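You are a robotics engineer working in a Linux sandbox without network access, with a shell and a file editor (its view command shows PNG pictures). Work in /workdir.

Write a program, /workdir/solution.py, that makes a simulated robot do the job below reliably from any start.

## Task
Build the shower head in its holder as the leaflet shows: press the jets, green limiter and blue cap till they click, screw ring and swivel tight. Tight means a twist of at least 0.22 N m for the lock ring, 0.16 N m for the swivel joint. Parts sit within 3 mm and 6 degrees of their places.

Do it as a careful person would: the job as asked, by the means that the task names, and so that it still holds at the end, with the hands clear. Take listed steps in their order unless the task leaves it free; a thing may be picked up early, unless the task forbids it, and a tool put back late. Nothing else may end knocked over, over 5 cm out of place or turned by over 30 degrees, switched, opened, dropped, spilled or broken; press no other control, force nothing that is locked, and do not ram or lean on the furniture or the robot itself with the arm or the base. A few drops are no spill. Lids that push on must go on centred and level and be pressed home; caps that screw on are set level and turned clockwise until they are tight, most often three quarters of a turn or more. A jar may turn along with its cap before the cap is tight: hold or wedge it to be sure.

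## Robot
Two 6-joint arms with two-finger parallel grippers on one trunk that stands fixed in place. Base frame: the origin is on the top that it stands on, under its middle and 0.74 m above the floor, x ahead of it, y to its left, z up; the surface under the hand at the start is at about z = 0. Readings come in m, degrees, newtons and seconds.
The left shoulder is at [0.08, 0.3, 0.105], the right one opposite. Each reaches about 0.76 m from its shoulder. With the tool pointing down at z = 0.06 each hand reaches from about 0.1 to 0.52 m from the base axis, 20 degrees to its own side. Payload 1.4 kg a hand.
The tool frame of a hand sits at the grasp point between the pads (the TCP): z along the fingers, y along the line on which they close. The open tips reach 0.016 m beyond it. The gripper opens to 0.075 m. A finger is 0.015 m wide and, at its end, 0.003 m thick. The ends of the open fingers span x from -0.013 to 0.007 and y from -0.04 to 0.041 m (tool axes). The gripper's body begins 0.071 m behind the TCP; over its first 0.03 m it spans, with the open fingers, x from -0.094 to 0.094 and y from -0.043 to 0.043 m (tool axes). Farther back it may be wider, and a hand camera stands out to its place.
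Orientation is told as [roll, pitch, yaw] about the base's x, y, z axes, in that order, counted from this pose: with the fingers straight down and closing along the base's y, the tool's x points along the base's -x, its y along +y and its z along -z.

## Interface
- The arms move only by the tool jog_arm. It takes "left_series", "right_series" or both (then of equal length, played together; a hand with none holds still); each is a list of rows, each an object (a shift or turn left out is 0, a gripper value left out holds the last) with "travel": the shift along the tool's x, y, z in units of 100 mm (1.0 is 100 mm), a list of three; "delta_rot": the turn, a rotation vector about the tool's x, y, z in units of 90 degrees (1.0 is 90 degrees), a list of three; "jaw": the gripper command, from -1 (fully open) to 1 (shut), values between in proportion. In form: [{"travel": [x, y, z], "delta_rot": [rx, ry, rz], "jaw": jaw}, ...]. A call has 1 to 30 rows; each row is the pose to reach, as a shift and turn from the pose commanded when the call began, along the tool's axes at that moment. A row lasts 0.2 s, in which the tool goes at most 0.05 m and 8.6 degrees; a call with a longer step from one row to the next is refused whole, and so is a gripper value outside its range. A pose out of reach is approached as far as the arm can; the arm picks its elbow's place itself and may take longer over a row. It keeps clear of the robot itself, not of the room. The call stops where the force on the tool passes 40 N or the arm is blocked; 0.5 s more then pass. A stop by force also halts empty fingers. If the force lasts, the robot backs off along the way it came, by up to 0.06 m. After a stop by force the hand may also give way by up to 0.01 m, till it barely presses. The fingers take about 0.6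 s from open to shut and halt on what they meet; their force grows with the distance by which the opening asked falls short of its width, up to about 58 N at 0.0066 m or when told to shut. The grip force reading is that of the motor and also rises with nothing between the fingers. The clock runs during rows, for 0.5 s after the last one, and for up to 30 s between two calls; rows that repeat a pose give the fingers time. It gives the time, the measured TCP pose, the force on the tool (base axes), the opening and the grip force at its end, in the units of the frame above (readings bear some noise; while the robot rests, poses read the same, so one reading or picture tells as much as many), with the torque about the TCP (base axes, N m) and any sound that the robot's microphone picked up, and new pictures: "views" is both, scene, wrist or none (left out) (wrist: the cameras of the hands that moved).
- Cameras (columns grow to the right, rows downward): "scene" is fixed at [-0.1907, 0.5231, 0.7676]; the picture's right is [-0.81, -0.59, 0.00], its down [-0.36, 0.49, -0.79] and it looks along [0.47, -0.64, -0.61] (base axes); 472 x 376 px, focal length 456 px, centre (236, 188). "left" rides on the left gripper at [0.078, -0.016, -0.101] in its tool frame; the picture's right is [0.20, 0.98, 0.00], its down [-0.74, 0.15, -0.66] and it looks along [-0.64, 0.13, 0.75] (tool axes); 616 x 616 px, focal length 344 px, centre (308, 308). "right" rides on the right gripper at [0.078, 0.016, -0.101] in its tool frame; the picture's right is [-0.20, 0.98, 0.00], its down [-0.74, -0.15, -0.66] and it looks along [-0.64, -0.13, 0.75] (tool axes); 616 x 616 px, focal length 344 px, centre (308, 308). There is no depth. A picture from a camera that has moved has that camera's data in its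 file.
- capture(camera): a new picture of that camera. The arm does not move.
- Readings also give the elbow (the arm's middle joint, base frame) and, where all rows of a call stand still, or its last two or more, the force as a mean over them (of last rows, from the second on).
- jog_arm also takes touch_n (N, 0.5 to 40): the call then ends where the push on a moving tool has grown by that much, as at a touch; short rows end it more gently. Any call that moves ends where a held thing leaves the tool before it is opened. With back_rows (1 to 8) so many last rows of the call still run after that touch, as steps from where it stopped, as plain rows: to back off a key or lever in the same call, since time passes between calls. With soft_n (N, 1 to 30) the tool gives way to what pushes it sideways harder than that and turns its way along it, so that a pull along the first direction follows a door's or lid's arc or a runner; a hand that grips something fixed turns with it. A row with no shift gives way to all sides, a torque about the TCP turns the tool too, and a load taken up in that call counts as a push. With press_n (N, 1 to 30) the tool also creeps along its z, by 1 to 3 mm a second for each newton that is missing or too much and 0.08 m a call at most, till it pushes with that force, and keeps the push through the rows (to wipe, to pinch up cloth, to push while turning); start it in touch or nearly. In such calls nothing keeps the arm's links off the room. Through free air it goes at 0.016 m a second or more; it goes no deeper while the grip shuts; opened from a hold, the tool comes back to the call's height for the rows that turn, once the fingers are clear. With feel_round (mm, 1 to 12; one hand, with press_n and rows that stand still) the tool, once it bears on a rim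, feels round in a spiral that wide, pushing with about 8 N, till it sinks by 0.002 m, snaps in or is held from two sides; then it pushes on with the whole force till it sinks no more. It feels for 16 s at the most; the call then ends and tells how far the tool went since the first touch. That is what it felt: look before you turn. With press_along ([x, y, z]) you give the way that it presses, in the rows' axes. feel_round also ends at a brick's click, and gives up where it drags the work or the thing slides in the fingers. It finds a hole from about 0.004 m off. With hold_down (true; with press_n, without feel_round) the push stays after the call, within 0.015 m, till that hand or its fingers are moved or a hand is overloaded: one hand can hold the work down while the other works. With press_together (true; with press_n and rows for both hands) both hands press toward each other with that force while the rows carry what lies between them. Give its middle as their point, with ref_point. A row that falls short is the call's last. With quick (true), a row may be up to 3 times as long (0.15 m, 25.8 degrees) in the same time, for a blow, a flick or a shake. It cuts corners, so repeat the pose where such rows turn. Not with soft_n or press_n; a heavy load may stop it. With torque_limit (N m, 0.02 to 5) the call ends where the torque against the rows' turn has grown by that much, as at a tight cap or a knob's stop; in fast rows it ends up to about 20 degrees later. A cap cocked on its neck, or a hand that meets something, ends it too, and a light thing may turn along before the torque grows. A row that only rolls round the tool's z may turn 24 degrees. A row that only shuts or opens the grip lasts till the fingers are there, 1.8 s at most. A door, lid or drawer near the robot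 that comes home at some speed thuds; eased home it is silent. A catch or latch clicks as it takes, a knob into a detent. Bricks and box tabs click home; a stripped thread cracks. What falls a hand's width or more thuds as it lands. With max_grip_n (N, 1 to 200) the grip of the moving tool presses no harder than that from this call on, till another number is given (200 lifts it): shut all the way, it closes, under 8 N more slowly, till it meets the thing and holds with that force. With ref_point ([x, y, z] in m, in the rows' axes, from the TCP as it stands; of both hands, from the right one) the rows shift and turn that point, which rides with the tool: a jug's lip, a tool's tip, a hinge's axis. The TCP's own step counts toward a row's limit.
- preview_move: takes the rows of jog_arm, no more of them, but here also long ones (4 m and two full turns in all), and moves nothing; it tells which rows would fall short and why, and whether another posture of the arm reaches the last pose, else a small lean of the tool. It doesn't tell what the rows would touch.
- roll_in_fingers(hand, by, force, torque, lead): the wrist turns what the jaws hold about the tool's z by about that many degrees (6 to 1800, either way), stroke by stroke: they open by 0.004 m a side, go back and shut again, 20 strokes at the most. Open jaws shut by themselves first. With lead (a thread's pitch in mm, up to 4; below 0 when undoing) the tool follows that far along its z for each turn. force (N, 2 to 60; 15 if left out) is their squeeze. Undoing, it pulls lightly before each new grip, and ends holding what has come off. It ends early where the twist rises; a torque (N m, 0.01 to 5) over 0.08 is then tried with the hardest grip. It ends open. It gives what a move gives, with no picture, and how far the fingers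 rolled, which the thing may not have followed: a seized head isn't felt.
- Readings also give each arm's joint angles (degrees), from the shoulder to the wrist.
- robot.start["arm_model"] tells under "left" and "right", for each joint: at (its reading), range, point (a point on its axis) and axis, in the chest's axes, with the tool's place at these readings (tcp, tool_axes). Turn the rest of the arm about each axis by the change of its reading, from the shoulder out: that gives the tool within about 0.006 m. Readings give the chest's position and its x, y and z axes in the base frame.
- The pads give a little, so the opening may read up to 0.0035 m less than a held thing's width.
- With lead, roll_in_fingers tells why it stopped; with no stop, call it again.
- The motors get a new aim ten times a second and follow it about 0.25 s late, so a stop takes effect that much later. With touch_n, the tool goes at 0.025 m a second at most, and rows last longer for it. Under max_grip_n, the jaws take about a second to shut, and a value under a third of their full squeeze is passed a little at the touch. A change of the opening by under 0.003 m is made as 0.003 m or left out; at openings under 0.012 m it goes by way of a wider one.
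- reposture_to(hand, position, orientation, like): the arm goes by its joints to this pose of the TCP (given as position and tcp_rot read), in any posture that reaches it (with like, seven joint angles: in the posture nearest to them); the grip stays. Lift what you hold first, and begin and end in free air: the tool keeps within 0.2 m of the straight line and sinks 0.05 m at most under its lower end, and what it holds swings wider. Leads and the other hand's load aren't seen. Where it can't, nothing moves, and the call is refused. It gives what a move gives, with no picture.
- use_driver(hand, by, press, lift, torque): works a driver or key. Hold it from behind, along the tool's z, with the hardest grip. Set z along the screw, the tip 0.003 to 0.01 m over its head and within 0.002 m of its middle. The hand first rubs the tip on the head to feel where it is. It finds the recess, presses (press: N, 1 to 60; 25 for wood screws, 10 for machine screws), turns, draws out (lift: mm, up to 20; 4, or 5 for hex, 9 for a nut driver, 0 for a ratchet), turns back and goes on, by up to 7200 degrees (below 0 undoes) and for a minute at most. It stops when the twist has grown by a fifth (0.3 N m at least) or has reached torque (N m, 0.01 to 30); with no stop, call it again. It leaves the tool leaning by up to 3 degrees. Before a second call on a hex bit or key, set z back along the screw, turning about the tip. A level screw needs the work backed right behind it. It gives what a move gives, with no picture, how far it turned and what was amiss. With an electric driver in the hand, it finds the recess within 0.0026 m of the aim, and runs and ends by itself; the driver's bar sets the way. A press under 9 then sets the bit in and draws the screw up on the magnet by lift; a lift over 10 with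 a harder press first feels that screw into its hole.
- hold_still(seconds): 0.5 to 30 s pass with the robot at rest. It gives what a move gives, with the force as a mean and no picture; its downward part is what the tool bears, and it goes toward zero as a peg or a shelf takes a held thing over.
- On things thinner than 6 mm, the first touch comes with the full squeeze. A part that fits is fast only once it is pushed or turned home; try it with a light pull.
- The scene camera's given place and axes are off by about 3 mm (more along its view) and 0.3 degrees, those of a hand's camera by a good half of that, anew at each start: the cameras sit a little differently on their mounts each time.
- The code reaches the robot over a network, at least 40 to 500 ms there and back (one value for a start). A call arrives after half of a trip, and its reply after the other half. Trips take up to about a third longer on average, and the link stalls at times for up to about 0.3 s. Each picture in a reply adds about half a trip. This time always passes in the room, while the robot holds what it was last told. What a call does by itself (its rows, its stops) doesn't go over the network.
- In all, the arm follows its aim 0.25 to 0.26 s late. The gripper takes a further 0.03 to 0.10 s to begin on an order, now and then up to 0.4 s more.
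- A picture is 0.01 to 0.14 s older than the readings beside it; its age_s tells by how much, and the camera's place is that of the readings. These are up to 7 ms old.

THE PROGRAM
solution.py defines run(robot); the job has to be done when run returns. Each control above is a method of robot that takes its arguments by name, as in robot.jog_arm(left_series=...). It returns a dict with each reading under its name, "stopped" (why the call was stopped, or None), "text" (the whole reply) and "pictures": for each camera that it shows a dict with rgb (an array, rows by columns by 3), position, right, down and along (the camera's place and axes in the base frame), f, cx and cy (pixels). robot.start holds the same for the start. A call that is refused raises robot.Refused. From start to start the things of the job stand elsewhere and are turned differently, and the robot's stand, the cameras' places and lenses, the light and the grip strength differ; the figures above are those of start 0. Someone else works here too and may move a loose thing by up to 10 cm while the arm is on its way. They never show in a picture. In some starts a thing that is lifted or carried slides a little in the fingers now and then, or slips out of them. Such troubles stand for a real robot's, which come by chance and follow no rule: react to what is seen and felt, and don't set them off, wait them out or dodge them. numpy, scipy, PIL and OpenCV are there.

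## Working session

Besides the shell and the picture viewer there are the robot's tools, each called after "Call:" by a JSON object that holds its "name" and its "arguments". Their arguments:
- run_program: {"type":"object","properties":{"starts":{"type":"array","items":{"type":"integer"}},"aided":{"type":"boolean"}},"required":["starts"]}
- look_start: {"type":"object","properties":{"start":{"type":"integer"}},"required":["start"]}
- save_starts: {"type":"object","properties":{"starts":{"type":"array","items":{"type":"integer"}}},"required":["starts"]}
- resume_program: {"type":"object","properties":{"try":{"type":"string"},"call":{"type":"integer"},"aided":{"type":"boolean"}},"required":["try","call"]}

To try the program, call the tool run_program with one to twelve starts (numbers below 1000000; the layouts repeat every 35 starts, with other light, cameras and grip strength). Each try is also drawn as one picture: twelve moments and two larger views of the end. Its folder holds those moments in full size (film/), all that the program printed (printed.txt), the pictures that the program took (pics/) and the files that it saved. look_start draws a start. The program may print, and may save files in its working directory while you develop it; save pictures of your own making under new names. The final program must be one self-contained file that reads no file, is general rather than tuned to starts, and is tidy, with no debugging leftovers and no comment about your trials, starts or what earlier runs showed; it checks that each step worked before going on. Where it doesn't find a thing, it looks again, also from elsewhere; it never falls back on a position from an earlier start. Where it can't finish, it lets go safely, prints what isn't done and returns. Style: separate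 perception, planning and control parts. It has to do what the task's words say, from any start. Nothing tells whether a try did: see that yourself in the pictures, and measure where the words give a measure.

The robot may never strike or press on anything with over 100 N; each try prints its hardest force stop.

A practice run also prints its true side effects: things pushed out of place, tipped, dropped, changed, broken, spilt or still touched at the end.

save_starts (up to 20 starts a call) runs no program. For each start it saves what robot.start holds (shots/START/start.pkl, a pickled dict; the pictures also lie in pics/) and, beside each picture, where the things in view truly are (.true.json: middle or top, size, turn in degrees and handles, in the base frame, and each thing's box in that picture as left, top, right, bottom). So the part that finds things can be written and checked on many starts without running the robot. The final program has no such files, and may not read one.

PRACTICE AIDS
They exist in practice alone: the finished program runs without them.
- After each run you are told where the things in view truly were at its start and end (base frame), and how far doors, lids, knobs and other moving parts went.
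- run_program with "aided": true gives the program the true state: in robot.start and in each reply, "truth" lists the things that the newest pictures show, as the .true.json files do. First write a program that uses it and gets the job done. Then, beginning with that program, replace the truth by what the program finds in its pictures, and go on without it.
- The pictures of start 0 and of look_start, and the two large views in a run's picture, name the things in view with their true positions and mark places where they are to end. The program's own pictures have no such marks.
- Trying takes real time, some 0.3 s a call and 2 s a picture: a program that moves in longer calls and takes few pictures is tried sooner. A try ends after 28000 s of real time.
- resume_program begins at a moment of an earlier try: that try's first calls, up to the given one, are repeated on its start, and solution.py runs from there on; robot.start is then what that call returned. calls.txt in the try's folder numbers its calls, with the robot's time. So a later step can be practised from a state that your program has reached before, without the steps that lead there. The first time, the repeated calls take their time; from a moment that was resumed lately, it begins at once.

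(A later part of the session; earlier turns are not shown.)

View /workdir/tmp/a.png

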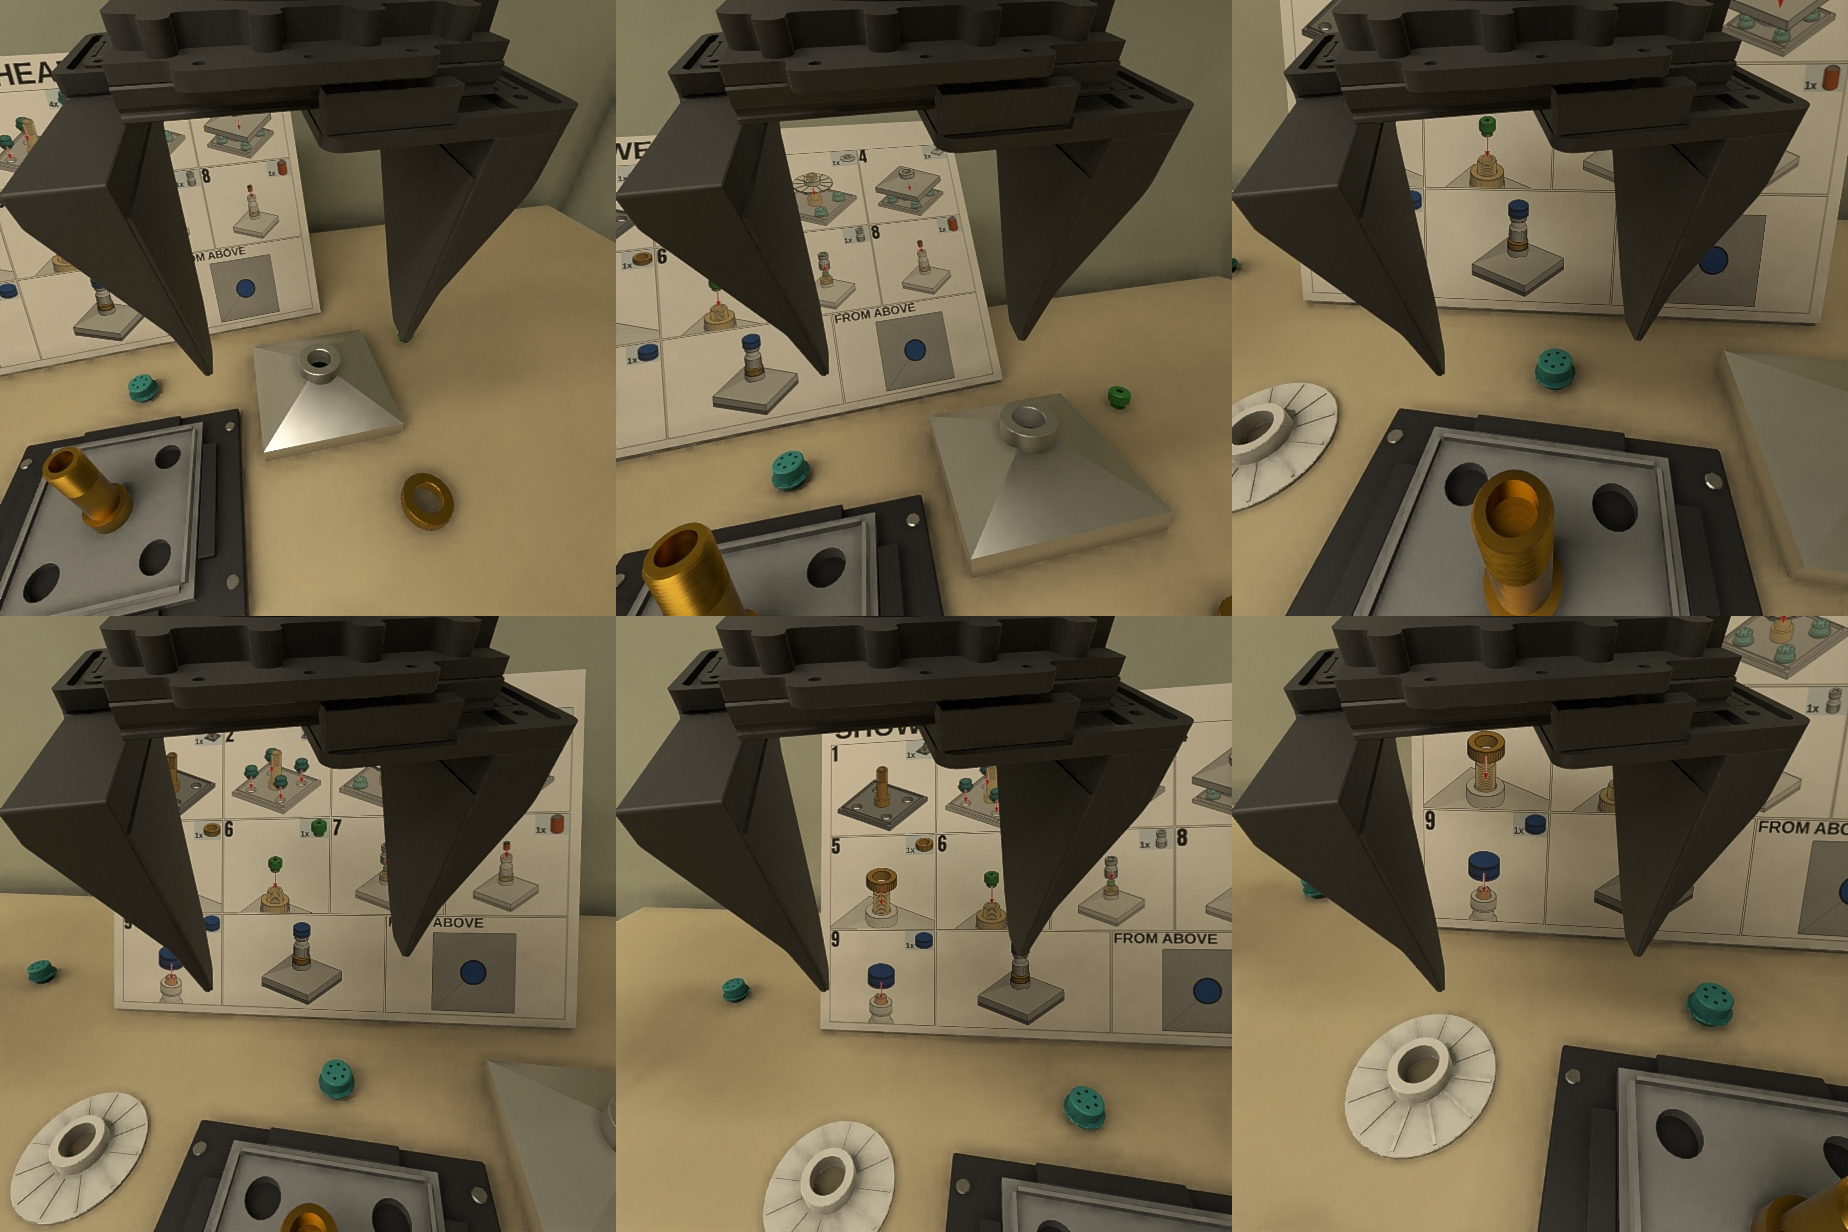

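```bash
mkdir -p /workdir/dev; cd /workdir/dev; cat > kin.py <<'E'
import numpy as np
from scipy.spatial.transform import Rotation as Rot
R0=np.diag([-1.,1,-1])
def rpy2R(r): return Rot.from_euler('xyz',r,degrees=True).as_matrix()@R0
def R2rpy(R): return Rot.from_matrix(R@R0).as_euler('xyz',degrees=True)
def rx(a): return Rot.from_rotvec([a,0,0],degrees=True).as_matrix()
def ry(a): return Rot.from_rotvec([0,a,0],degrees=True).as_matrix()
def rz(a): return Rot.from_rotvec([0,0,a],degrees=True).as_matrix()
L=dict(r0=0.02,z0=0.105,l1=0.264,l2=0.2523,o2=13.76,l3=0.0764,l4=0.1635)
def fk(h,q,L=L):
    s=1 if h=='right' else -1
    j1,j2,_,j3,j4,j5,j6=q
    A=rz(s*j1); d=lambda a:A@np.array([np.sin(np.radians(a)),0,np.cos(np.radians(a))])
    R=A@ry(j2+j3+j4)@rx(s*(j5-90))@rz(s*j6)
    p=np.array([0.06,-0.3*s,L['z0']])+L['r0']*d(90)+L['l1']*d(j2)+L['l2']*d(j2+j3-L['o2'])+L['l3']*d(j2+j3+j4)+L['l4']*R[:,2]
    return p,R
LO=np.array([-148,-88,0,2,-88,2,-118.]);HI=np.array([173,118,0,175,88,178,118.])
def ik(h,p,R):
    s=1 if h=='right' else -1
    W=np.array(p)-L['l4']*R[:,2]-np.array([0.06,-0.3*s,L['z0']])
    a=np.degrees(np.arctan2(W[1],W[0]))
    M=rz(-a)@R
    z=M[:,2]
    b=np.degrees(np.arcsin(np.clip(-z[1],-1,1)))
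    phi=np.degrees(np.arctan2(z[0],z[2]))%360
    N=rx(-b)@ry(-phi)@M
    c=np.degrees(np.arctan2(N[1,0],N[0,0]))
    u=np.hypot(W[0],W[1])-L['r0']-L['l3']*np.sin(np.radians(phi)); v=W[2]-L['l3']*np.cos(np.radians(phi))
    k=(u*u+v*v-L['l1']**2-L['l2']**2)/(2*L['l1']*L['l2'])
    if abs(k)>1: return None
    e=np.arccos(k)
    j2=np.degrees(np.arctan2(u,v)-np.arctan2(L['l2']*np.sin(e),L['l1']+L['l2']*np.cos(e)))
    j3=np.degrees(e)+L['o2']
    return np.array([s*a,j2,0,j3,phi-j2-j3,90+s*b,s*c])
def margin(q):
    if q is None: return -99
    m=np.minimum(q-LO,HI-q); m[2]=99
    return m.min()
E
python3 - <<'E'
import re,ast,numpy as np
from kin import *
t=open('/workdir/runs/004_start1/printed.txt').read()
for h in('right','left'):
  P=[ast.literal_eval(x) for x in re.findall(r'^'+h+r'_position: (.*)',t,re.M)]
  O=[ast.literal_eval(x) for x in re.findall(r'^'+h+r'_tcp_rot: (.*)',t,re.M)]
  Q=[ast.literal_eval(x) for x in re.findall(r'^'+h+r'_joint angles: (.*)',t,re.M)]
  for p,o,q in zip(P,O,Q):
    pp,R=fk(h,q); print(h,np.round((pp-p)*1000,1),np.round(R2rpy(R)-o,1),np.round(ik(h,p,rpy2R(o))-q,1))
print('max z for tool lean')
for r in (0.15,0.2,0.25,0.3,0.35,0.38,0.4,0.42,0.45,0.48,0.5,0.55,0.6,0.65,0.7,0.75):
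    o=[]
    for lean in (0,5,10,20,30,45,60,75,90):
        zs=[z for z in np.arange(0,0.5,0.005) if margin(ik('right',[0.06+r,-0.3,z],rpy2R([0,-lean,0])))>1]
        o.append(f'{min(zs):.2f}-{max(zs):.3f}' if zs else '    --    ')
    print(r,*o)
E
```

```text
right [43.6  0.2  8.1] [ 0.  -0.   0.1] [ 1.6 -9.7  0.  11.5 -1.7  0.3  1.7]
right [37.9  0.  22.3] [-0.  0. -0.] [ 2.8 -7.8  0.  12.  -3.7  1.2  2.5]
right [41.3 14.3  8.6] [-0.  -0.1 -0.1] [  1.1 -10.4   0.   17.1  -6.6   0.2   1. ]
right [38.9 14.1 15.2] [-0.  -0.   0.1] [  1.1 -11.2   0.   18.9  -7.6   0.4   1.1]
right [38.4 14.3 15.5] [-0.   0.1  0. ] [  1.9 -17.5   0.   33.  -15.3   0.7   1.8]
right [40.4 14.7  8.2] [ 0.   0.2 -0. ] [  1.8 -14.8   0.   27.1 -12.4   0.4   1.8]
right [40.9  6.7 15.4] [ 0. -0. -0.] [  0.3 -10.    0.   15.2  -5.1   0.1   0.3]
left [44.4 -0.4 -0.4] [ 0.  -0.1 -0.1] [  0.  -10.2   0.   13.8  -3.5  -0.    0.1]
left [44.4  0.3 -0.4] [ 0.  -0.1  0. ] [  0.1 -10.2   0.   13.8  -3.5  -0.    0.1]
left [44.4  0.3 -0.4] [ 0.  -0.1  0. ] [  0.1 -10.2   0.   13.8  -3.5  -0.    0.1]
left [44.4  0.3 -0.4] [ 0.  -0.1  0. ] [  0.1 -10.2   0.   13.8  -3.5  -0.    0.1]
left [44.4  0.2 -0.4] [ 0.  -0.1  0. ] [  0.1 -10.2   0.   13.8  -3.5  -0.    0.1]
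left [44.4 -0.4 -0.4] [ 0.  -0.1 -0.1] [  0.  -10.2   0.   13.8  -3.5  -0.    0.1]
left [44.4 -0.4 -0.4] [ 0.  -0.1 -0.1] [  0.  -10.2   0.   13.8  -3.5  -0.    0.1]
max z for tool lean
0.15 0.00-0.145 0.00-0.160 0.00-0.175 0.00-0.210 0.00-0.250 0.07-0.335 0.17-0.430     --         --    
0.2 0.00-0.165 0.00-0.180 0.00-0.200 0.00-0.240 0.00-0.290 0.03-0.370 0.09-0.460 0.20-0.495 0.27-0.495
0.25 0.00-0.175 0.00-0.195 0.00-0.215 0.00-0.260 0.00-0.310 0.01-0.395 0.07-0.480 0.14-0.495 0.20-0.495
0.3 0.00-0.170 0.00-0.195 0.00-0.220 0.00-0.270 0.00-0.320 0.00-0.405 0.04-0.485 0.12-0.495 0.18-0.495
0.35 0.00-0.160 0.00-0.190 0.00-0.215 0.00-0.270 0.00-0.325 0.00-0.405 0.00-0.480 0.04-0.495 0.13-0.495
0.38 0.00-0.150 0.00-0.180 0.00-0.205 0.00-0.265 0.00-0.320 0.00-0.400 0.00-0.475 0.03-0.495 0.12-0.495
0.4 0.00-0.140 0.00-0.170 0.00-0.200 0.00-0.255 0.00-0.315 0.00-0.395 0.00-0.470 0.01-0.495 0.12-0.495
0.42 0.00-0.125 0.00-0.160 0.00-0.190 0.00-0.250 0.00-0.310 0.00-0.390 0.00-0.460 0.01-0.495 0.12-0.495
0.45 0.00-0.100 0.00-0.135 0.00-0.170 0.00-0.235 0.00-0.295 0.00-0.375 0.00-0.450 0.00-0.495 0.10-0.495
0.48 0.00-0.065 0.00-0.110 0.00-0.145 0.00-0.215 0.00-0.275 0.00-0.360 0.00-0.435 0.00-0.495 0.09-0.495
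0.5 0.00-0.035 0.00-0.085 0.00-0.125 0.00-0.200 0.00-0.260 0.00-0.345 0.00-0.420 0.00-0.495 0.07-0.495
0.55     --         --     0.00-0.035 0.00-0.135 0.00-0.210 0.00-0.305 0.00-0.385 0.00-0.460 0.01-0.495
0.6     --         --         --     0.00-0.015 0.00-0.130 0.00-0.245 0.00-0.340 0.00-0.420 0.00-0.490
0.65     --         --         --         --         --     0.00-0.165 0.00-0.280 0.00-0.370 0.00-0.440
0.7     --         --         --         --         --     0.00-0.010 0.00-0.190 0.00-0.295 0.00-0.370
0.75     --         --         --         --         --         --         --     0.00-0.175 0.00-0.265
```

```bash
cd /workdir/dev; sed -i "s/l4=0.1635)/l4=0.1635,x4=0.044)/; s/+L\['l4'\]\*R\[:,2\]$/+L['l4']*R[:,2]+L['x4']*R[:,0]/; s/W=np.array(p)-L\['l4'\]\*R\[:,2\]-/W=np.array(p)-L['l4']*R[:,2]-L['x4']*R[:,0]-/" kin.py
python3 - <<'E'
import re,ast,numpy as np,pickle
from kin import *
import kin
from scipy.optimize import least_squares
t=open('/workdir/runs/004_start1/printed.txt').read()
D=[]
for h in('right','left'):
  P=[ast.literal_eval(x) for x in re.findall(r'^'+h+r'_position: (.*)',t,re.M)]
  O=[ast.literal_eval(x) for x in re.findall(r'^'+h+r'_tcp_rot: (.*)',t,re.M)]
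  Q=[ast.literal_eval(x) for x in re.findall(r'^'+h+r'_joint angles: (.*)',t,re.M)]
  for p,o,q in zip(P,O,Q):
    pp,R=fk(h,q); print(h,np.round((pp-p)*1000,1),np.round(R2rpy(R)-o,1),np.round(ik(h,p,rpy2R(o))-q,1))
for s in (0,8,11,25):
  m=pickle.load(open(f'/workdir/shots/{s}/start.pkl','rb'))['arm_model']
  for h in m:
    p,R=fk(h,m[h]['at']); print(np.round((p-[0,0,0.105]-m[h]['tcp'])*1000,1), m[h]['range'][0])
print('max z for tool lean')
for yaw in (0,60,100):
 for r in (0.1,0.15,0.2,0.25,0.3,0.35,0.38,0.4,0.42,0.45,0.48,0.5,0.55,0.6,0.65,0.7,0.75):
    o=[]
    for lean in (0,5,10,20,30,45,60,75,90):
        zs=[z for z in np.arange(0,0.5,0.005) if margin(ik('right',[0.06+r,-0.3,z],ry(-lean)@rpy2R([0,0,yaw])))>1]
        o.append(f'{min(zs):.2f}-{max(zs):.3f}' if zs else '    --    ')
    print(yaw,f'{r:.2f}',*o)
E
```

```text
right [0.2 0.3 0.5] [ 0.  -0.   0.1] [-0.1 -0.1  0.   0.2 -0.1 -0.   0. ]
right [-0.5 -0.1  0.8] [-0.  0. -0.] [-0.   0.1  0.   0.1 -0.2 -0.1 -0.1]
right [ 0.5 -0.1  0.3] [-0.  -0.1 -0.1] [ 0.  -0.   0.   0.1 -0.  -0.  -0. ]
right [-0.1 -0.   0.7] [-0.  -0.   0.1] [-0.   0.   0.   0.1 -0.1  0.   0.1]
right [-0.3  0.3  0. ] [-0.   0.1  0. ] [-0.  -0.2  0.   0.3 -0.2  0.  -0. ]
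right [-0.2 -0.1  0. ] [ 0.   0.2 -0. ] [ 0.  -0.2  0.   0.3 -0.3  0.1  0. ]
right [-0.  -0.3  0.7] [ 0. -0. -0.] [ 0.1  0.   0.   0.2 -0.1  0.1  0.1]
left [ 0.4 -0.3  0.4] [ 0.  -0.1 -0.1] [-0.1  0.   0.   0.1 -0.  -0.   0. ]
left [0.4 0.3 0.4] [ 0.  -0.1  0. ] [ 0.   0.   0.   0.1 -0.  -0.   0. ]
left [0.4 0.3 0.4] [ 0.  -0.1  0. ] [ 0.   0.   0.   0.1 -0.  -0.   0. ]
left [0.4 0.3 0.4] [ 0.  -0.1  0. ] [ 0.   0.   0.   0.1 -0.  -0.   0. ]
left [0.4 0.2 0.4] [ 0.  -0.1  0. ] [ 0.   0.   0.   0.1 -0.  -0.   0. ]
left [ 0.4 -0.3  0.4] [ 0.  -0.1 -0.1] [-0.1  0.   0.   0.1 -0.  -0.   0. ]
left [ 0.4 -0.3  0.4] [ 0.  -0.1 -0.1] [-0.1  0.   0.   0.1 -0.  -0.   0. ]
[0.  0.  0.4] [-148.0, 173.0]
[ 0.  -0.1  0.3] [-148.0, 173.0]
[0.1 0.  0.3] [-148.0, 173.0]
[ 0.  -0.   0.3] [-148.0, 173.0]
[0.1 0.1 0.4] [-148.0, 173.0]
[0.1 0.  0.4] [-148.0, 173.0]
[0.1 0.  0.4] [-148.0, 173.0]
[0.1 0.  0.3] [-148.0, 173.0]
max z for tool lean
0 0.10 0.00-0.145 0.00-0.150 0.00-0.160 0.00-0.185 0.00-0.220 0.07-0.280     --         --         --    
0 0.15 0.00-0.165 0.00-0.175 0.00-0.190 0.00-0.220 0.00-0.260 0.00-0.325 0.10-0.405 0.20-0.490     --    
0 0.20 0.00-0.175 0.00-0.190 0.00-0.205 0.00-0.245 0.00-0.285 0.00-0.355 0.04-0.430 0.14-0.495 0.23-0.495
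0 0.25 0.00-0.170 0.00-0.190 0.00-0.210 0.00-0.255 0.00-0.300 0.00-0.370 0.03-0.445 0.09-0.495 0.15-0.495
0 0.30 0.00-0.160 0.00-0.185 0.00-0.210 0.00-0.255 0.00-0.300 0.00-0.375 0.00-0.445 0.07-0.495 0.14-0.495
0 0.35 0.00-0.140 0.00-0.170 0.00-0.195 0.00-0.245 0.00-0.295 0.00-0.370 0.00-0.440 0.00-0.495 0.09-0.495
0 0.38 0.00-0.125 0.00-0.150 0.00-0.180 0.00-0.235 0.00-0.285 0.00-0.360 0.00-0.430 0.00-0.495 0.08-0.495
0 0.40 0.00-0.105 0.00-0.140 0.00-0.170 0.00-0.225 0.00-0.280 0.00-0.355 0.00-0.425 0.00-0.490 0.07-0.495
0 0.42 0.00-0.085 0.00-0.120 0.00-0.155 0.00-0.215 0.00-0.270 0.00-0.345 0.00-0.415 0.00-0.480 0.07-0.495
0 0.45 0.00-0.045 0.00-0.090 0.00-0.125 0.00-0.190 0.00-0.250 0.00-0.330 0.00-0.400 0.00-0.470 0.06-0.495
0 0.48     --     0.00-0.040 0.00-0.085 0.00-0.160 0.00-0.225 0.00-0.305 0.00-0.380 0.00-0.455 0.04-0.495
0 0.50     --         --     0.00-0.045 0.00-0.135 0.00-0.200 0.00-0.290 0.00-0.370 0.00-0.445 0.03-0.495
0 0.55     --         --         --     0.00-0.025 0.00-0.130 0.00-0.240 0.00-0.330 0.00-0.410 0.00-0.485
0 0.60     --         --         --         --     0.00-0.010 0.00-0.170 0.00-0.280 0.00-0.370 0.00-0.445
0 0.65     --         --         --         --         --     0.00-0.060 0.00-0.210 0.00-0.310 0.00-0.395
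0 0.70     --         --         --         --         --         --     0.00-0.095 0.00-0.235 0.00-0.330
0 0.75     --         --         --         --         --         --         --     0.00-0.080 0.00-0.220
60 0.10 0.00-0.135 0.00-0.140 0.00-0.150 0.00-0.170 0.00-0.180 0.00-0.070 0.00-0.035 0.00-0.060     --    
60 0.15 0.00-0.155 0.00-0.170 0.00-0.185 0.00-0.215 0.00-0.250 0.01-0.305 0.04-0.315 0.05-0.105     --    
60 0.20 0.00-0.170 0.00-0.185 0.00-0.205 0.00-0.245 0.00-0.285 0.01-0.355 0.06-0.435 0.13-0.495 0.23-0.495
60 0.25 0.00-0.175 0.00-0.195 0.00-0.215 0.00-0.255 0.00-0.305 0.00-0.380 0.04-0.460 0.11-0.495 0.18-0.495
60 0.30 0.00-0.170 0.00-0.190 0.00-0.215 0.00-0.260 0.00-0.310 0.00-0.390 0.00-0.465 0.09-0.495 0.16-0.495
60 0.35 0.00-0.150 0.00-0.180 0.00-0.205 0.00-0.255 0.00-0.310 0.00-0.385 0.00-0.460 0.01-0.495 0.10-0.495
60 0.38 0.00-0.135 0.00-0.165 0.00-0.195 0.00-0.250 0.00-0.300 0.00-0.380 0.00-0.450 0.00-0.495 0.10-0.495
60 0.40 0.00-0.125 0.00-0.155 0.00-0.185 0.00-0.240 0.00-0.295 0.00-0.375 0.00-0.445 0.00-0.495 0.10-0.495
60 0.42 0.00-0.105 0.00-0.140 0.00-0.170 0.00-0.230 0.00-0.290 0.00-0.365 0.00-0.435 0.00-0.495 0.09-0.495
60 0.45 0.00-0.075 0.00-0.115 0.00-0.150 0.00-0.215 0.00-0.270 0.00-0.350 0.00-0.425 0.00-0.490 0.08-0.495
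60 0.48 0.00-0.030 0.00-0.075 0.00-0.115 0.00-0.190 0.00-0.250 0.00-0.330 0.00-0.405 0.00-0.480 0.06-0.495
60 0.50     --     0.00-0.040 0.00-0.090 0.00-0.165 0.00-0.230 0.00-0.315 0.00-0.395 0.00-0.465 0.04-0.495
60 0.55     --         --         --     0.00-0.085 0.00-0.170 0.00-0.270 0.00-0.355 0.00-0.435 0.00-0.495
60 0.60     --         --         --         --     0.00-0.075 0.00-0.205 0.00-0.310 0.00-0.395 0.00-0.465
60 0.65     --         --         --         --         --     0.00-0.115 0.00-0.240 0.00-0.340 0.00-0.415
60 0.70     --         --         --         --         --         --     0.00-0.140 0.00-0.265 0.00-0.350
60 0.75     --         --         --         --         --         --         --     0.00-0.125 0.00-0.240
100 0.10 0.00-0.115 0.00-0.125 0.00-0.130 0.00-0.140 0.00-0.110 0.00-0.050 0.00-0.065 0.00-0.085 0.00-0.110
100 0.15 0.00-0.145 0.00-0.160 0.00-0.175 0.00-0.205 0.00-0.235 0.02-0.260 0.04-0.180 0.07-0.105 0.00-0.120
100 0.20 0.00-0.165 0.00-0.180 0.00-0.200 0.00-0.240 0.00-0.285 0.03-0.360 0.07-0.445 0.16-0.495 0.24-0.495
100 0.25 0.00-0.175 0.00-0.195 0.00-0.215 0.00-0.260 0.00-0.310 0.01-0.390 0.07-0.480 0.14-0.495 0.21-0.495
100 0.30 0.00-0.170 0.00-0.195 0.00-0.220 0.00-0.270 0.00-0.325 0.00-0.405 0.04-0.490 0.12-0.495 0.19-0.495
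100 0.35 0.00-0.160 0.00-0.190 0.00-0.215 0.00-0.270 0.00-0.325 0.00-0.410 0.00-0.485 0.04-0.495 0.14-0.495
100 0.38 0.00-0.150 0.00-0.180 0.00-0.210 0.00-0.265 0.00-0.320 0.00-0.405 0.00-0.480 0.04-0.495 0.13-0.495
100 0.40 0.00-0.140 0.00-0.170 0.00-0.200 0.00-0.260 0.00-0.320 0.00-0.400 0.00-0.475 0.02-0.495 0.13-0.495
100 0.42 0.00-0.130 0.00-0.160 0.00-0.195 0.00-0.255 0.00-0.310 0.00-0.395 0.00-0.470 0.01-0.495 0.12-0.495
100 0.45 0.00-0.105 0.00-0.140 0.00-0.175 0.00-0.240 0.00-0.300 0.00-0.385 0.00-0.455 0.00-0.495 0.11-0.495
100 0.48 0.00-0.075 0.00-0.115 0.00-0.155 0.00-0.220 0.00-0.285 0.00-0.365 0.00-0.440 0.00-0.495 0.09-0.495
100 0.50 0.00-0.045 0.00-0.090 0.00-0.135 0.00-0.205 0.00-0.270 0.00-0.355 0.00-0.430 0.00-0.495 0.07-0.495
100 0.55     --         --     0.00-0.050 0.00-0.145 0.00-0.220 0.00-0.310 0.00-0.395 0.00-0.470 0.02-0.495
100 0.60     --         --         --     0.00-0.035 0.00-0.140 0.00-0.255 0.00-0.350 0.00-0.430 0.00-0.495
100 0.65     --         --         --         --     0.00-0.005 0.00-0.180 0.00-0.290 0.00-0.375 0.00-0.445
100 0.70     --         --         --         --         --     0.00-0.040 0.00-0.200 0.00-0.305 0.00-0.375
100 0.75     --         --         --         --         --         --         --     0.00-0.185 0.00-0.270
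```

```bash
cd /workdir/dev; sed -i "s/l4=0.1635,/l4=0.1639,/" kin.py; cat > ctl.py <<'E'
import numpy as np, pickle, time
from kin import *
class Bot:
    def __init__(s,robot):
        s.robot=robot; s.r=robot.start; s.jaw={'left':-1,'right':-1}; s.n=0; s.log=[]
    def pose(s,h): return np.array(s.r[h+'_position']),rpy2R(s.r[h+'_tcp_rot'])
    def keep(s,r,tag=''):
        s.r=r
        if r.get('pictures'):
            s.n+=1
            pickle.dump(r,open(f'shot{s.n:03d}.pkl','wb'))
        return r
    def rows(s,h,p,R,step=0.035,rot=7.5,hold=0,jaw=None):
        p0,R_=s.pose(h)
        d=R_.T@(np.array(p)-p0); w=Rot.from_matrix(R_.T@R).as_rotvec(degrees=True)
        n=int(max(np.linalg.norm(d)/step,np.linalg.norm(w)/rot))+1
        rows=[dict(travel=list(d*10*(i+1)/n),delta_rot=list(w/90*(i+1)/n)) for i in range(n)]
        if jaw is not None:
            for r in rows: r['jaw']=jaw
        return rows+rows[-1:]*hold
    def go(s,h,p,R,views='none',jaw=None,step=0.035,hold=0,**kw):
        q=ik(h,p,R)
        if margin(q)<0: print('UNREACHABLE',p,R2rpy(R),q); return None
        rows=s.rows(h,p,R,step=step,hold=hold,jaw=jaw)
        if len(rows)>30:
            p0,R_=s.pose(h)
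            s.go(h,(p0+p)/2,R_@Rot.from_rotvec(Rot.from_matrix(R_.T@R).as_rotvec()/2).as_matrix(),step=step)
            rows=s.rows(h,p,R,step=step,hold=hold,jaw=jaw)
        r=s.keep(s.robot.jog_arm(**{h+'_series':rows},views=views,**kw))
        s.say(h,p,R)
        return r
    def say(s,h,p=None,R=None):
        r=s.r; pp,RR=s.pose(h)
        e='' if p is None else f'err {np.round((pp-p)*1000,1)} {np.round(Rot.from_matrix(RR@R.T).as_rotvec(degrees=True),1)}'
        ex=[l for l in r['text'].split('\n') if not l.startswith(('left_','right_','chest','clock','right joints allow','left joints allow'))]
        print(f"[{r['clock']}] #{s.n} {h[0]} {pp} {r[h+'_tcp_rot']} {e} F {r[h+'_contact_force']} T {r[h+'_torque']} w {r[h+'_width']} g {r[h+'_grasp_force']} {r['stopped'] or ''} {ex or ''}")
def tool(yaw,lean): return rz(yaw)@ry(-lean)@R0
E
cd ..; cat > solution.py <<'E'
import sys; sys.path.insert(0,'/workdir/dev')
from ctl import *
def run(robot):
    b=Bot(robot); h='right'
    T={t['name']:np.array(t['centre']) for t in robot.start['truth']}
    def look(pt,yaw,lean,dz,dx=0.0,h='right'):
        p=np.array([pt[0],pt[1],dz])+rz(yaw)@[dx,0,0]
        b.go(h,p,tool(yaw,lean),views='wrist',hold=1)
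    b.go(h,[0.36,-0.28,0.15],tool(0,5))
    sw=T['swivel joint']
    for yaw in (-60,-20,20,60,100):
        look(sw,yaw,0,0.07,0.04)
    b.go(h,[0.3,-0.25,0.15],tool(30,5))
    for yaw in (-40,20,80):
        look(T['shower face plate'],yaw,5,0.13,0.07)
    b.go(h,[0.36,-0.28,0.15],tool(0,5))
    look(T['back shell'],0,10,0.09,0.03)
    look(T['back shell'],0,30,0.09,0.0)
    look(T['flow limiter'],-10,10,0.08,0.0)
    look(T['flow limiter'],-10,15,0.03,0.0)
    b.go(h,[0.44,-0.38,0.10],tool(0,5))
    look(T['lock ring'],0,0,0.07,0.03)
    look(T['lock ring'],0,10,0.03,0.0)
    b.go(h,[0.33,-0.33,0.15],tool(0,5))
    b.go(h,[0.40,-0.2,0.25],tool(0,50))
    for y,z in ((-0.2,0.25),(-0.1,0.25),(0,0.25),(-0.2,0.32),(-0.1,0.32),(0,0.32)):
        b.go(h,[0.57+(z-0.25)*0.4,y,z],tool(10,55),views='wrist',hold=1)
    b.go(h,[0.40,-0.3,0.25],tool(0,50))
    h='left'
    look(T['grit filter'],0,0,0.05,0.02,h)
    look(T['grit filter'],0,20,0.035,0.0,h)
    b.go(h,[0.33,0.25,0.1],tool(0,5))
    look([0.278,0.178],-20,0,0.05,0.02,h)
    look([0.278,0.178],-20,25,0.04,0.0,h)
    look(T['dust cap'],-30,0,0.06,0.02,h)
    look(T['dust cap'],-30,25,0.04,0.0,h)
    look(T['water spreader'],-30,0,0.06,0.03,h)
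    look(T['water spreader'],-30,25,0.045,0.0,h)
E
```

```text
(no output)
```

Call:
{"name": "run_program", "arguments": {"starts": [1], "aided": true}}

```text
start 1: the program ran to its end; ended at 56 s after 30 calls; force stops 0; side effects: none; picture: runs/005_start1/film.png
truly, at the start (base frame, m): water spreader middle [0.408, 0.056, 0.007], turned -57.0 degrees; back shell middle [0.445, -0.277, 0.024], turned 91.0 degrees; grit filter middle [0.386, 0.318, 0.011], turned 23.0 degrees; jet insert middle [0.565, 0.233, 0.01], turned 103.0 degrees; jet insert middle [0.476, -0.106, 0.01], turned -128.0 degrees; jet insert middle [0.224, -0.163, 0.01], turned 57.0 degrees; jet insert middle [0.278, 0.178, 0.01], turned 101.0 degrees; lock ring middle [0.327, -0.332, 0.006], turned -41.0 degrees; flow limiter middle [0.493, -0.386, 0.008], turned 14.0 degrees; swivel joint middle [0.235, -0.236, 0.016], turned -48.0 degrees; dust cap middle [0.31, 0.079, 0.009], turned 54.0 degrees; shower face plate middle [0.36, -0.108, 0.053], turned -90.0 degrees; leaflet middle [0.637, -0.086, 0.133], turned -86.0 degrees
truly, at the end (base frame, m): water spreader middle [0.408, 0.056, 0.007], turned -57.0 degrees; back shell middle [0.445, -0.277, 0.024], turned 91.0 degrees; grit filter middle [0.386, 0.318, 0.011], turned 23.0 degrees; jet insert middle [0.565, 0.233, 0.01], turned 103.0 degrees; jet insert middle [0.476, -0.106, 0.01], turned -128.0 degrees; jet insert middle [0.224, -0.163, 0.01], turned 57.0 degrees; jet insert middle [0.278, 0.178, 0.01], turned 101.0 degrees; lock ring middle [0.327, -0.332, 0.006], turned -41.0 degrees; swivel joint middle [0.313, -0.281, 0.016], turned -74.0 degrees; dust cap middle [0.31, 0.079,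 0.009], turned 54.0 degrees; shower face plate middle [0.36, -0.108, 0.053], turned -90.0 degrees; leaflet middle [0.637, -0.086, 0.133], turned -86.0 degrees
0.4, 0.4] err [ 2.8 -0.9  4.6] [ 0.6 -0.4  0.4] F [1.1, 0.3, 0.6] T [0.04, 0.02, 0.04] w 0.075 g 0.1  
[34.8] #13 r [ 0.3291 -0.3317  0.0307] [-0.4, -10.2, 0.0] err [2.1 0.3 0.7] [-0.4 -0.2 -0.1] F [3.5, 0.6, 0.1] T [0.02, 0.06, -0.02] w 0.075 g 0.0  
[36.3] #13 r [ 0.3257 -0.3285  0.1491] [0.2, -5.7, -0.2] err [-4.3  1.5 -0.9] [ 0.2 -0.7 -0.2] F [-3.0, -0.1, -2.2] T [-0.04, -0.03, 0.02] w 0.075 g 0.1  
[38.2] #13 r [ 0.4037 -0.2006  0.247 ] [-0.3, -49.0, 0.6] err [ 3.7 -0.6 -3. ] [-0.2  1.   0.4] F [1.1, 1.0, 0.2] T [-0.06, 0.0, 0.02] w 0.075 g 0.0  
[40.0] #14 r [ 0.5657 -0.1988  0.2578] [0.0, -55.8, 9.5] err [-4.3  1.2  7.8] [ 0.1 -0.8 -0.5] F [-1.3, -0.1, -0.2] T [0.0, 0.03, -0.01] w 0.075 g 0.0  
[41.5] #15 r [ 0.5716 -0.1022  0.2533] [-0.1, -55.9, 10.9] err [ 1.6 -2.2  3.3] [ 0.1 -0.9  0.8] F [-2.4, -0.5, -1.7] T [0.04, -0.03, 0.03] w 0.075 g 0.2  
UNREACHABLE [0.57, 0, 0.25] [  0. -55.  10.] None
UNREACHABLE [0.598, -0.2, 0.32] [  0. -55.  10.] None
UNREACHABLE [0.598, -0.1, 0.32] [  0. -55.  10.] None
UNREACHABLE [0.598, 0, 0.32] [  0. -55.  10.] None
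[43.8] #15 r [ 0.4028 -0.2953  0.2529] [-0.6, -49.7, -0.3] err [2.8 4.7 2.9] [-0.4  0.3 -0.8] F [1.4, -0.3, 1.6] T [-0.02, 0.0, -0.07] w 0.075 g 0.0  
[45.0] #16 l [0.4075 0.3156 0.0557] [-0.2, -0.6, 0.1] err [ 1.5 -2.4  5.7] [-0.2 -0.6  0.1] F [-0.1, 0.0, 1.0] T [-0.02, 0.06, 0.03] w 0.075 g 0.1  
[46.5] #17 l [0.386  0.3198 0.028 ] [0.5, -18.9, 0.0] err [ 0.   1.8 -7. ] [0.5 1.1 0.2] F [1.4, 0.1, 0.1] T [0.01, 0.01, -0.02] w 0.075 g 0.1  
[48.0] #17 l [0.3244 0.2513 0.0968] [-0.4, -4.7, -0.2] err [-5.6  1.3 -3.2] [-0.4  0.3 -0.2] F [-1.7, 0.7, -0.8] T [-0.02, -0.03, -0.05] w 0.075 g 0.0  
[49.4] #18 l [0.3023 0.1707 0.0593] [0.2, -1.3, -19.6] err [ 5.5 -0.5  9.3] [-0.3 -1.3  0.4] F [0.3, 0.4, -0.4] T [0.01, 0.03, -0.01] w 0.075 g 0.1  
[51.0] #19 l [0.2775 0.1786 0.0354] [-0.3, -24.0, -20.5] err [-0.5  0.6 -4.6] [ 0.1  1.  -0.6] F [2.1, -0.9, -0.3] T [0.03, 0.03, -0.02] w 0.075 g 0.0  
[52.7] #20 l [0.3262 0.0741 0.0613] [0.6, -0.8, -29.3] err [-1.1  5.1  1.3] [ 0.1 -1.   0.7] F [-3.0, 3.2, -1.0] T [-0.04, -0.04, -0.02] w 0.075 g 0.1  
[54.4] #21 l [0.3098 0.0749 0.0374] [0.0, -23.7, -30.5] err [-0.2 -4.1 -2.6] [ 0.7  1.1 -0.5] F [1.7, -2.3, 0.2] T [0.0, 0.04, -0.03] w 0.075 g 0.0  
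UNREACHABLE [0.43398076 0.041      0.06      ] [  0.   0. -30.] None
[55.9] #22 l [0.4057 0.0554 0.0484] [0.1, -26.3, -29.8] err [-2.3 -0.6  3.4] [-0.6 -1.2  0.2] F [-2.2, 0.9, -0.3] T [0.0, -0.02, 0.01] w 0.075 g 0.1
```

```bash
cd /workdir; cat > dev/mont.py <<'E'
import sys,pickle,cv2,numpy as np,glob
# usage: mont.py run cols idx... (crop optional through env)
import os
run=glob.glob(f'/workdir/runs/{sys.argv[1]}*')[0]; cols=int(sys.argv[2])
crop=os.environ.get('CROP'); sc=float(os.environ.get('SC',1))
ims=[]
for k in sys.argv[3:]:
    r=pickle.load(open(f'{run}/shot{int(k):03d}.pkl','rb'))
    for c,p in r['pictures'].items():
        im=p['rgb'][:,:,::-1]
        if c!='scene': im=im[::-1,::-1]
        else: im=cv2.resize(im,(616,616))
        if crop:
            x0,y0,x1,y1=map(int,crop.split(',')); im=im[y0:y1,x0:x1]
        im=cv2.resize(np.ascontiguousarray(im),None,fx=sc,fy=sc,interpolation=cv2.INTER_CUBIC)
        cv2.putText(im,str(k),(5,20),0,0.7,(0,255,255),2); ims.append(im)
while len(ims)%cols: ims.append(ims[0]*0)
cv2.imwrite('/workdir/tmp/a.png',np.vstack([np.hstack(ims[i:i+cols]) for i in range(0,len(ims),cols)]))
E
head -16 runs/005_start1/printed.txt; python3 dev/mont.py 005 3 1 2 3 4 5 6 7 8 9
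```

```text
[1.0] #0 r [ 0.3599 -0.2803  0.149 ] [0.6, -4.4, 0.0] err [-0.1 -0.3 -1. ] [0.6 0.6 0. ] F [1.9, -0.8, 0.9] T [0.01, 0.05, 0.0] w 0.075 g 0.0  
[3.6] #1 r [ 0.2561 -0.2697  0.0707] [0.0, -0.7, -59.5] err [1.1 0.9 0.7] [-0.6 -0.4  0.5] F [0.0, 0.5, 0.8] T [-0.01, 0.02, -0.02] w 0.075 g 0.0  
[5.7] #2 r [ 0.2692 -0.2539  0.0681] [-0.3, 0.1, -21.2] err [-3.4 -4.2 -1.9] [-0.2  0.2 -1.2] F [-0.2, 0.1, -1.1] T [-0.01, 0.04, -0.01] w 0.075 g 0.1  
[7.8] #3 r [ 0.2736 -0.2216  0.0706] [-0.1, -0.4, 20.3] err [1.  0.7 0.6] [ 0.  -0.4  0.3] F [-0.9, 0.4, -0.1] T [-0.01, -0.04, -0.01] w 0.075 g 0.0  
[9.8] #4 r [ 0.2589 -0.1992  0.0695] [0.2, 0.0, 59.7] err [ 3.9  2.2 -0.5] [ 0.1  0.2 -0.3] F [1.7, 0.4, 0.2] T [0.01, -0.03, -0.03] w 0.075 g 0.2  
[11.9] #5 r [ 0.2289 -0.1945  0.0707] [-0.5, -0.5, 100.2] err [0.8 2.1 0.7] [ 0.6 -0.4  0.2] F [0.5, 0.8, -0.1] T [-0.02, -0.04, -0.01] w 0.075 g 0.1  
[14.8] #5 r [ 0.2976 -0.2518  0.1493] [-0.7, -4.8, 30.9] err [-2.4 -1.8 -0.7] [-0.7 -0.2  0.8] F [-2.7, -0.2, -0.9] T [0.05, -0.04, 0.0] w 0.075 g 0.0  
[17.6] #6 r [ 0.4128 -0.1524  0.133 ] [0.7, -4.4, -40.2] err [-0.8  0.6  3. ] [ 0.9  0.  -0.1] F [-2.4, -1.0, -1.3] T [0.05, -0.03, 0.0] w 0.075 g 0.1  
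UNREACHABLE [ 0.42577848 -0.08405859  0.13      ] [ 0. -5. 20.] [29.8725669  45.88615067  0.         38.31537694 90.87214764 90.85623124
  9.83573389]
[21.9] #7 r [ 0.3755 -0.041   0.1294] [-0.3, -4.4, 79.1] err [ 3.3 -1.9 -0.6] [-0.6 -0.2 -0.9] F [2.1, 1.3, 1.0] T [-0.03, -0.02, -0.04] w 0.075 g 0.1  
[24.8] #7 r [ 0.3643 -0.2774  0.1445] [0.5, -4.1, 1.2] err [ 4.3  2.6 -5.5] [0.5 0.9 1.2] F [0.9, 0.1, 0.4] T [0.05, -0.04, 0.03] w 0.075 g 0.0  
[26.4] #8 r [ 0.4702 -0.2779  0.0966] [-0.2, -10.2, 0.0] err [-4.8 -0.9  6.6] [-0.2 -0.2 -0. ] F [-1.2, -1.4, 0.5] T [0.03, 0.02, 0.0] w 0.075 g 0.1  
[27.9] #9 r [ 0.448  -0.28    0.0847] [-0.1, -29.5, -0.4] err [ 3.  -3.  -5.3] [-0.1  0.5 -0.4] F [2.1, -0.5, 0.1] T [0.02, 0.03, 0.01] w 0.075 g 0.1  
[29.5] #10 r [ 0.4927 -0.3839  0.0873] [-0.4, -11.2, -10.3] err [-0.3  2.1  7.3] [-0.6 -1.1 -0.4] F [-3.2, 0.8, -0.5] T [-0.04, -0.04, 0.02] w 0.075 g 0.0  
[30.8] #11 r [ 0.4922 -0.3862  0.0223] [0.0, -14.1, -9.7] err [-0.8 -0.2 -7.7] [0.2 0.9 0.3] F [2.8, 1.2, 1.8] T [-0.02, 0.01, -0.03] w 0.075 g 0.0  
```

View /workdir/tmp/a.png

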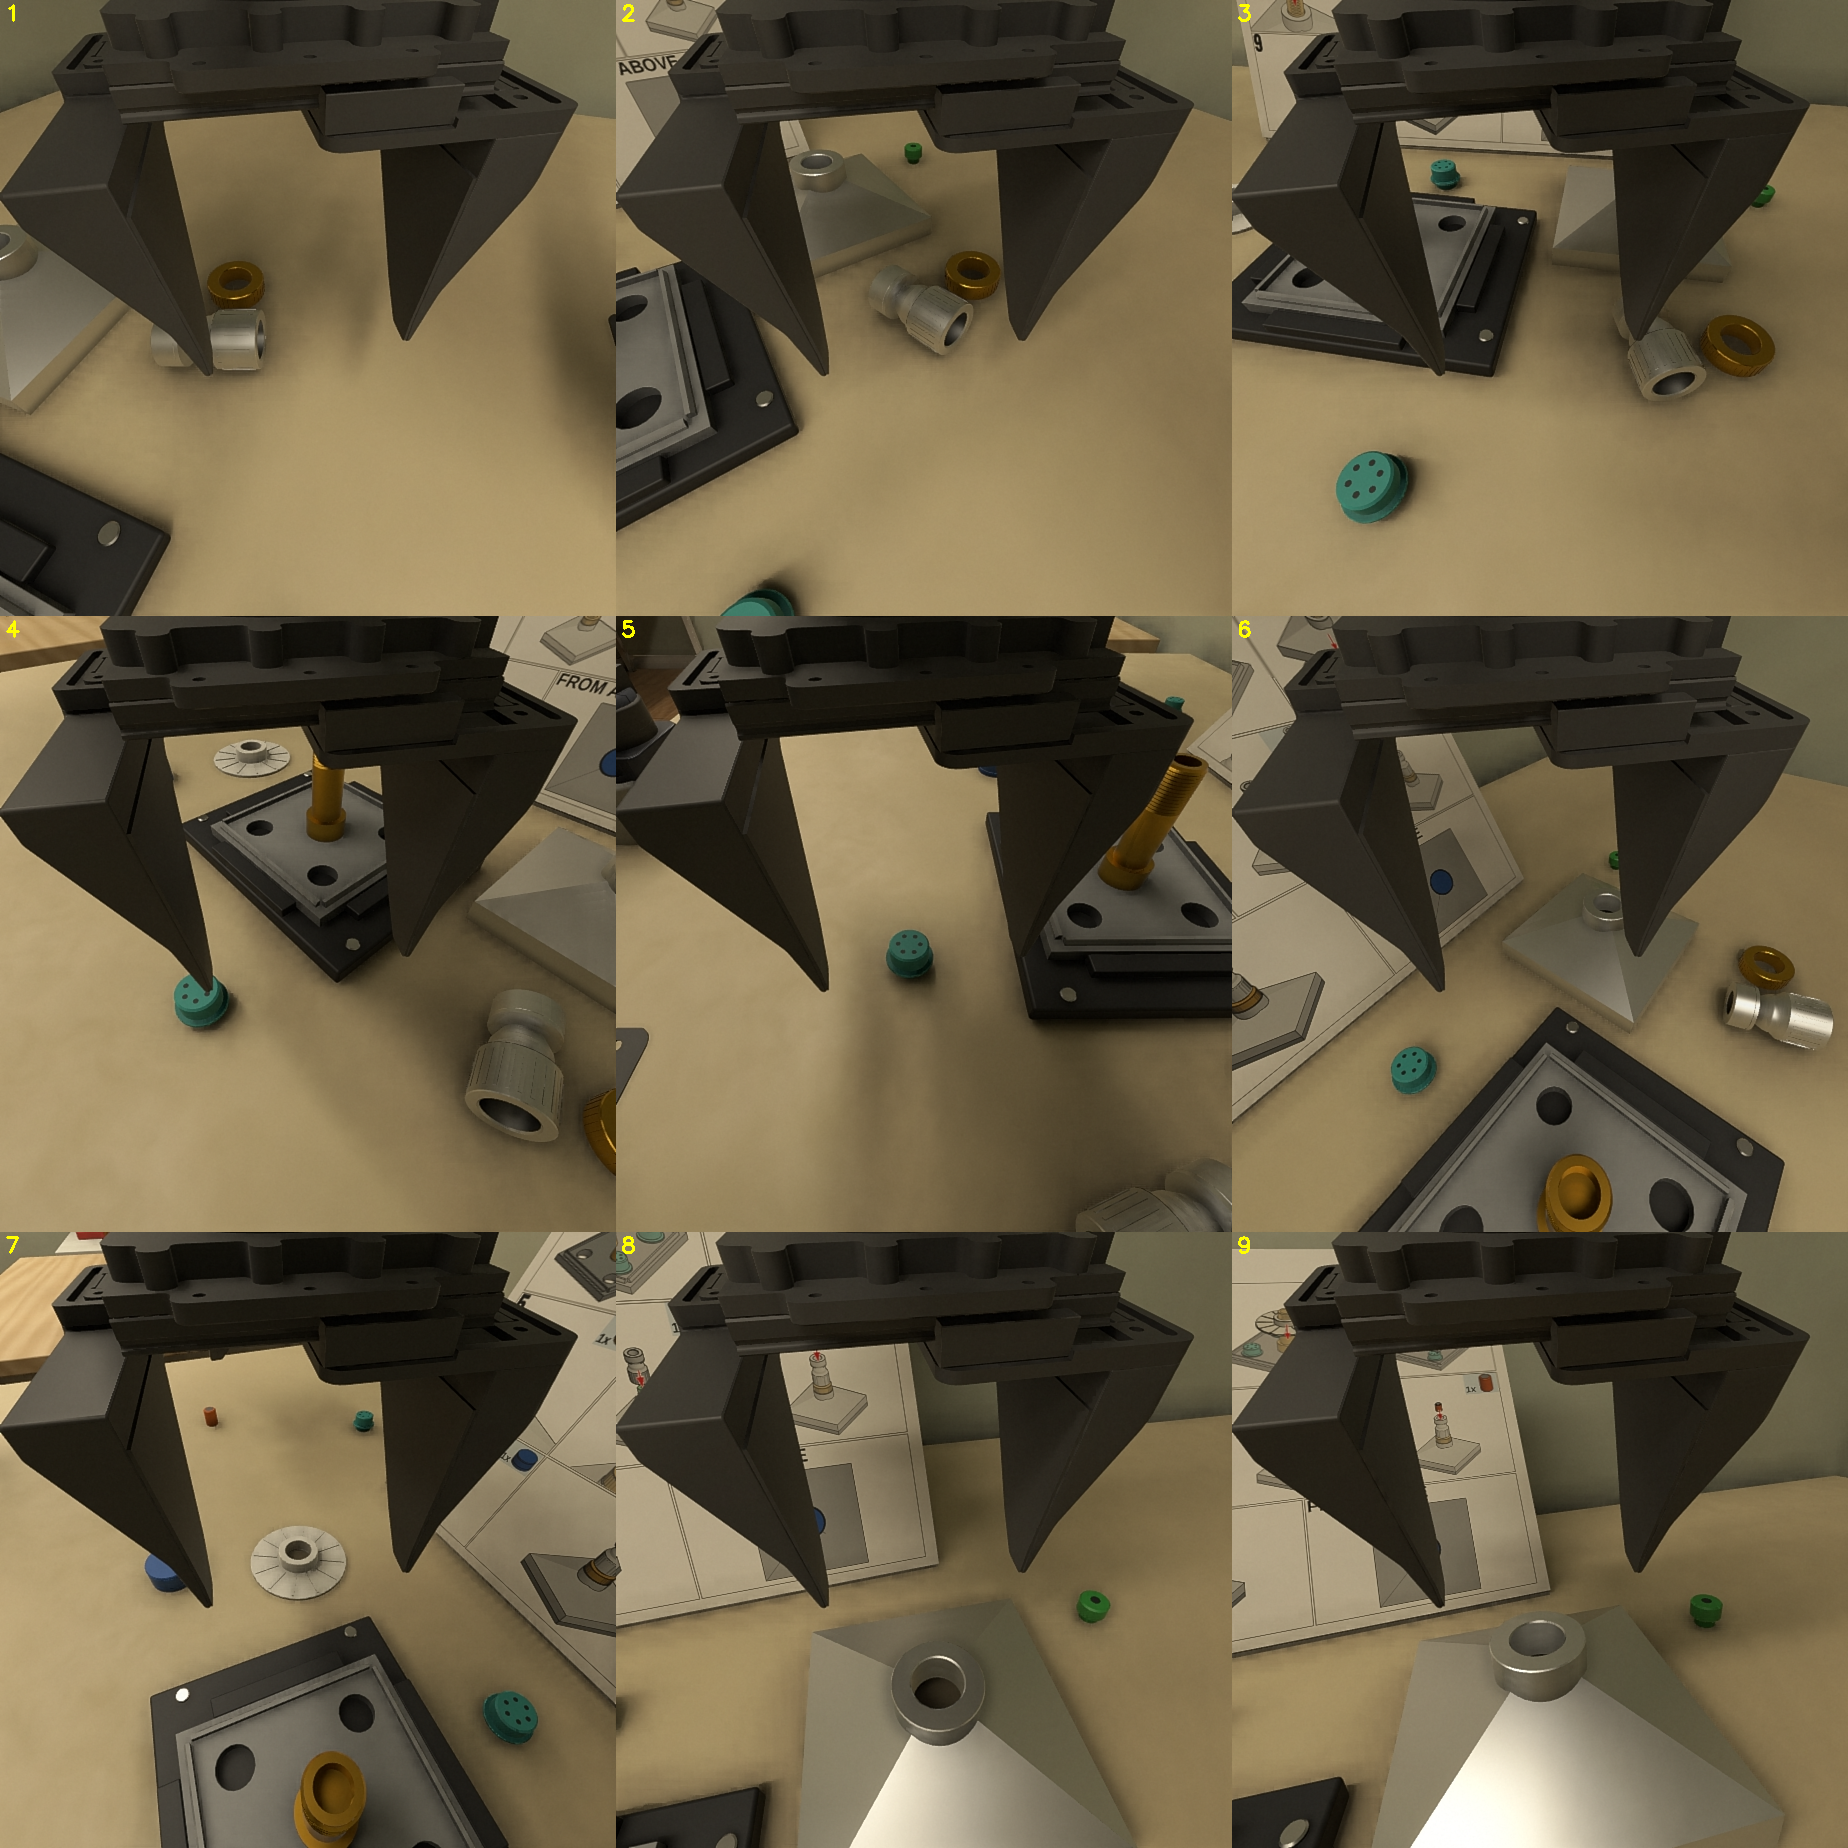

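```bash
cd /workdir; CROP=150,200,470,520 SC=1.5 python3 dev/mont.py 005 4 10 11 12 13 16 17 18 19 20 21 22; cp tmp/a.png tmp/b.png; python3 dev/mont.py 005 2 14 15
```

```text
(no output)
```

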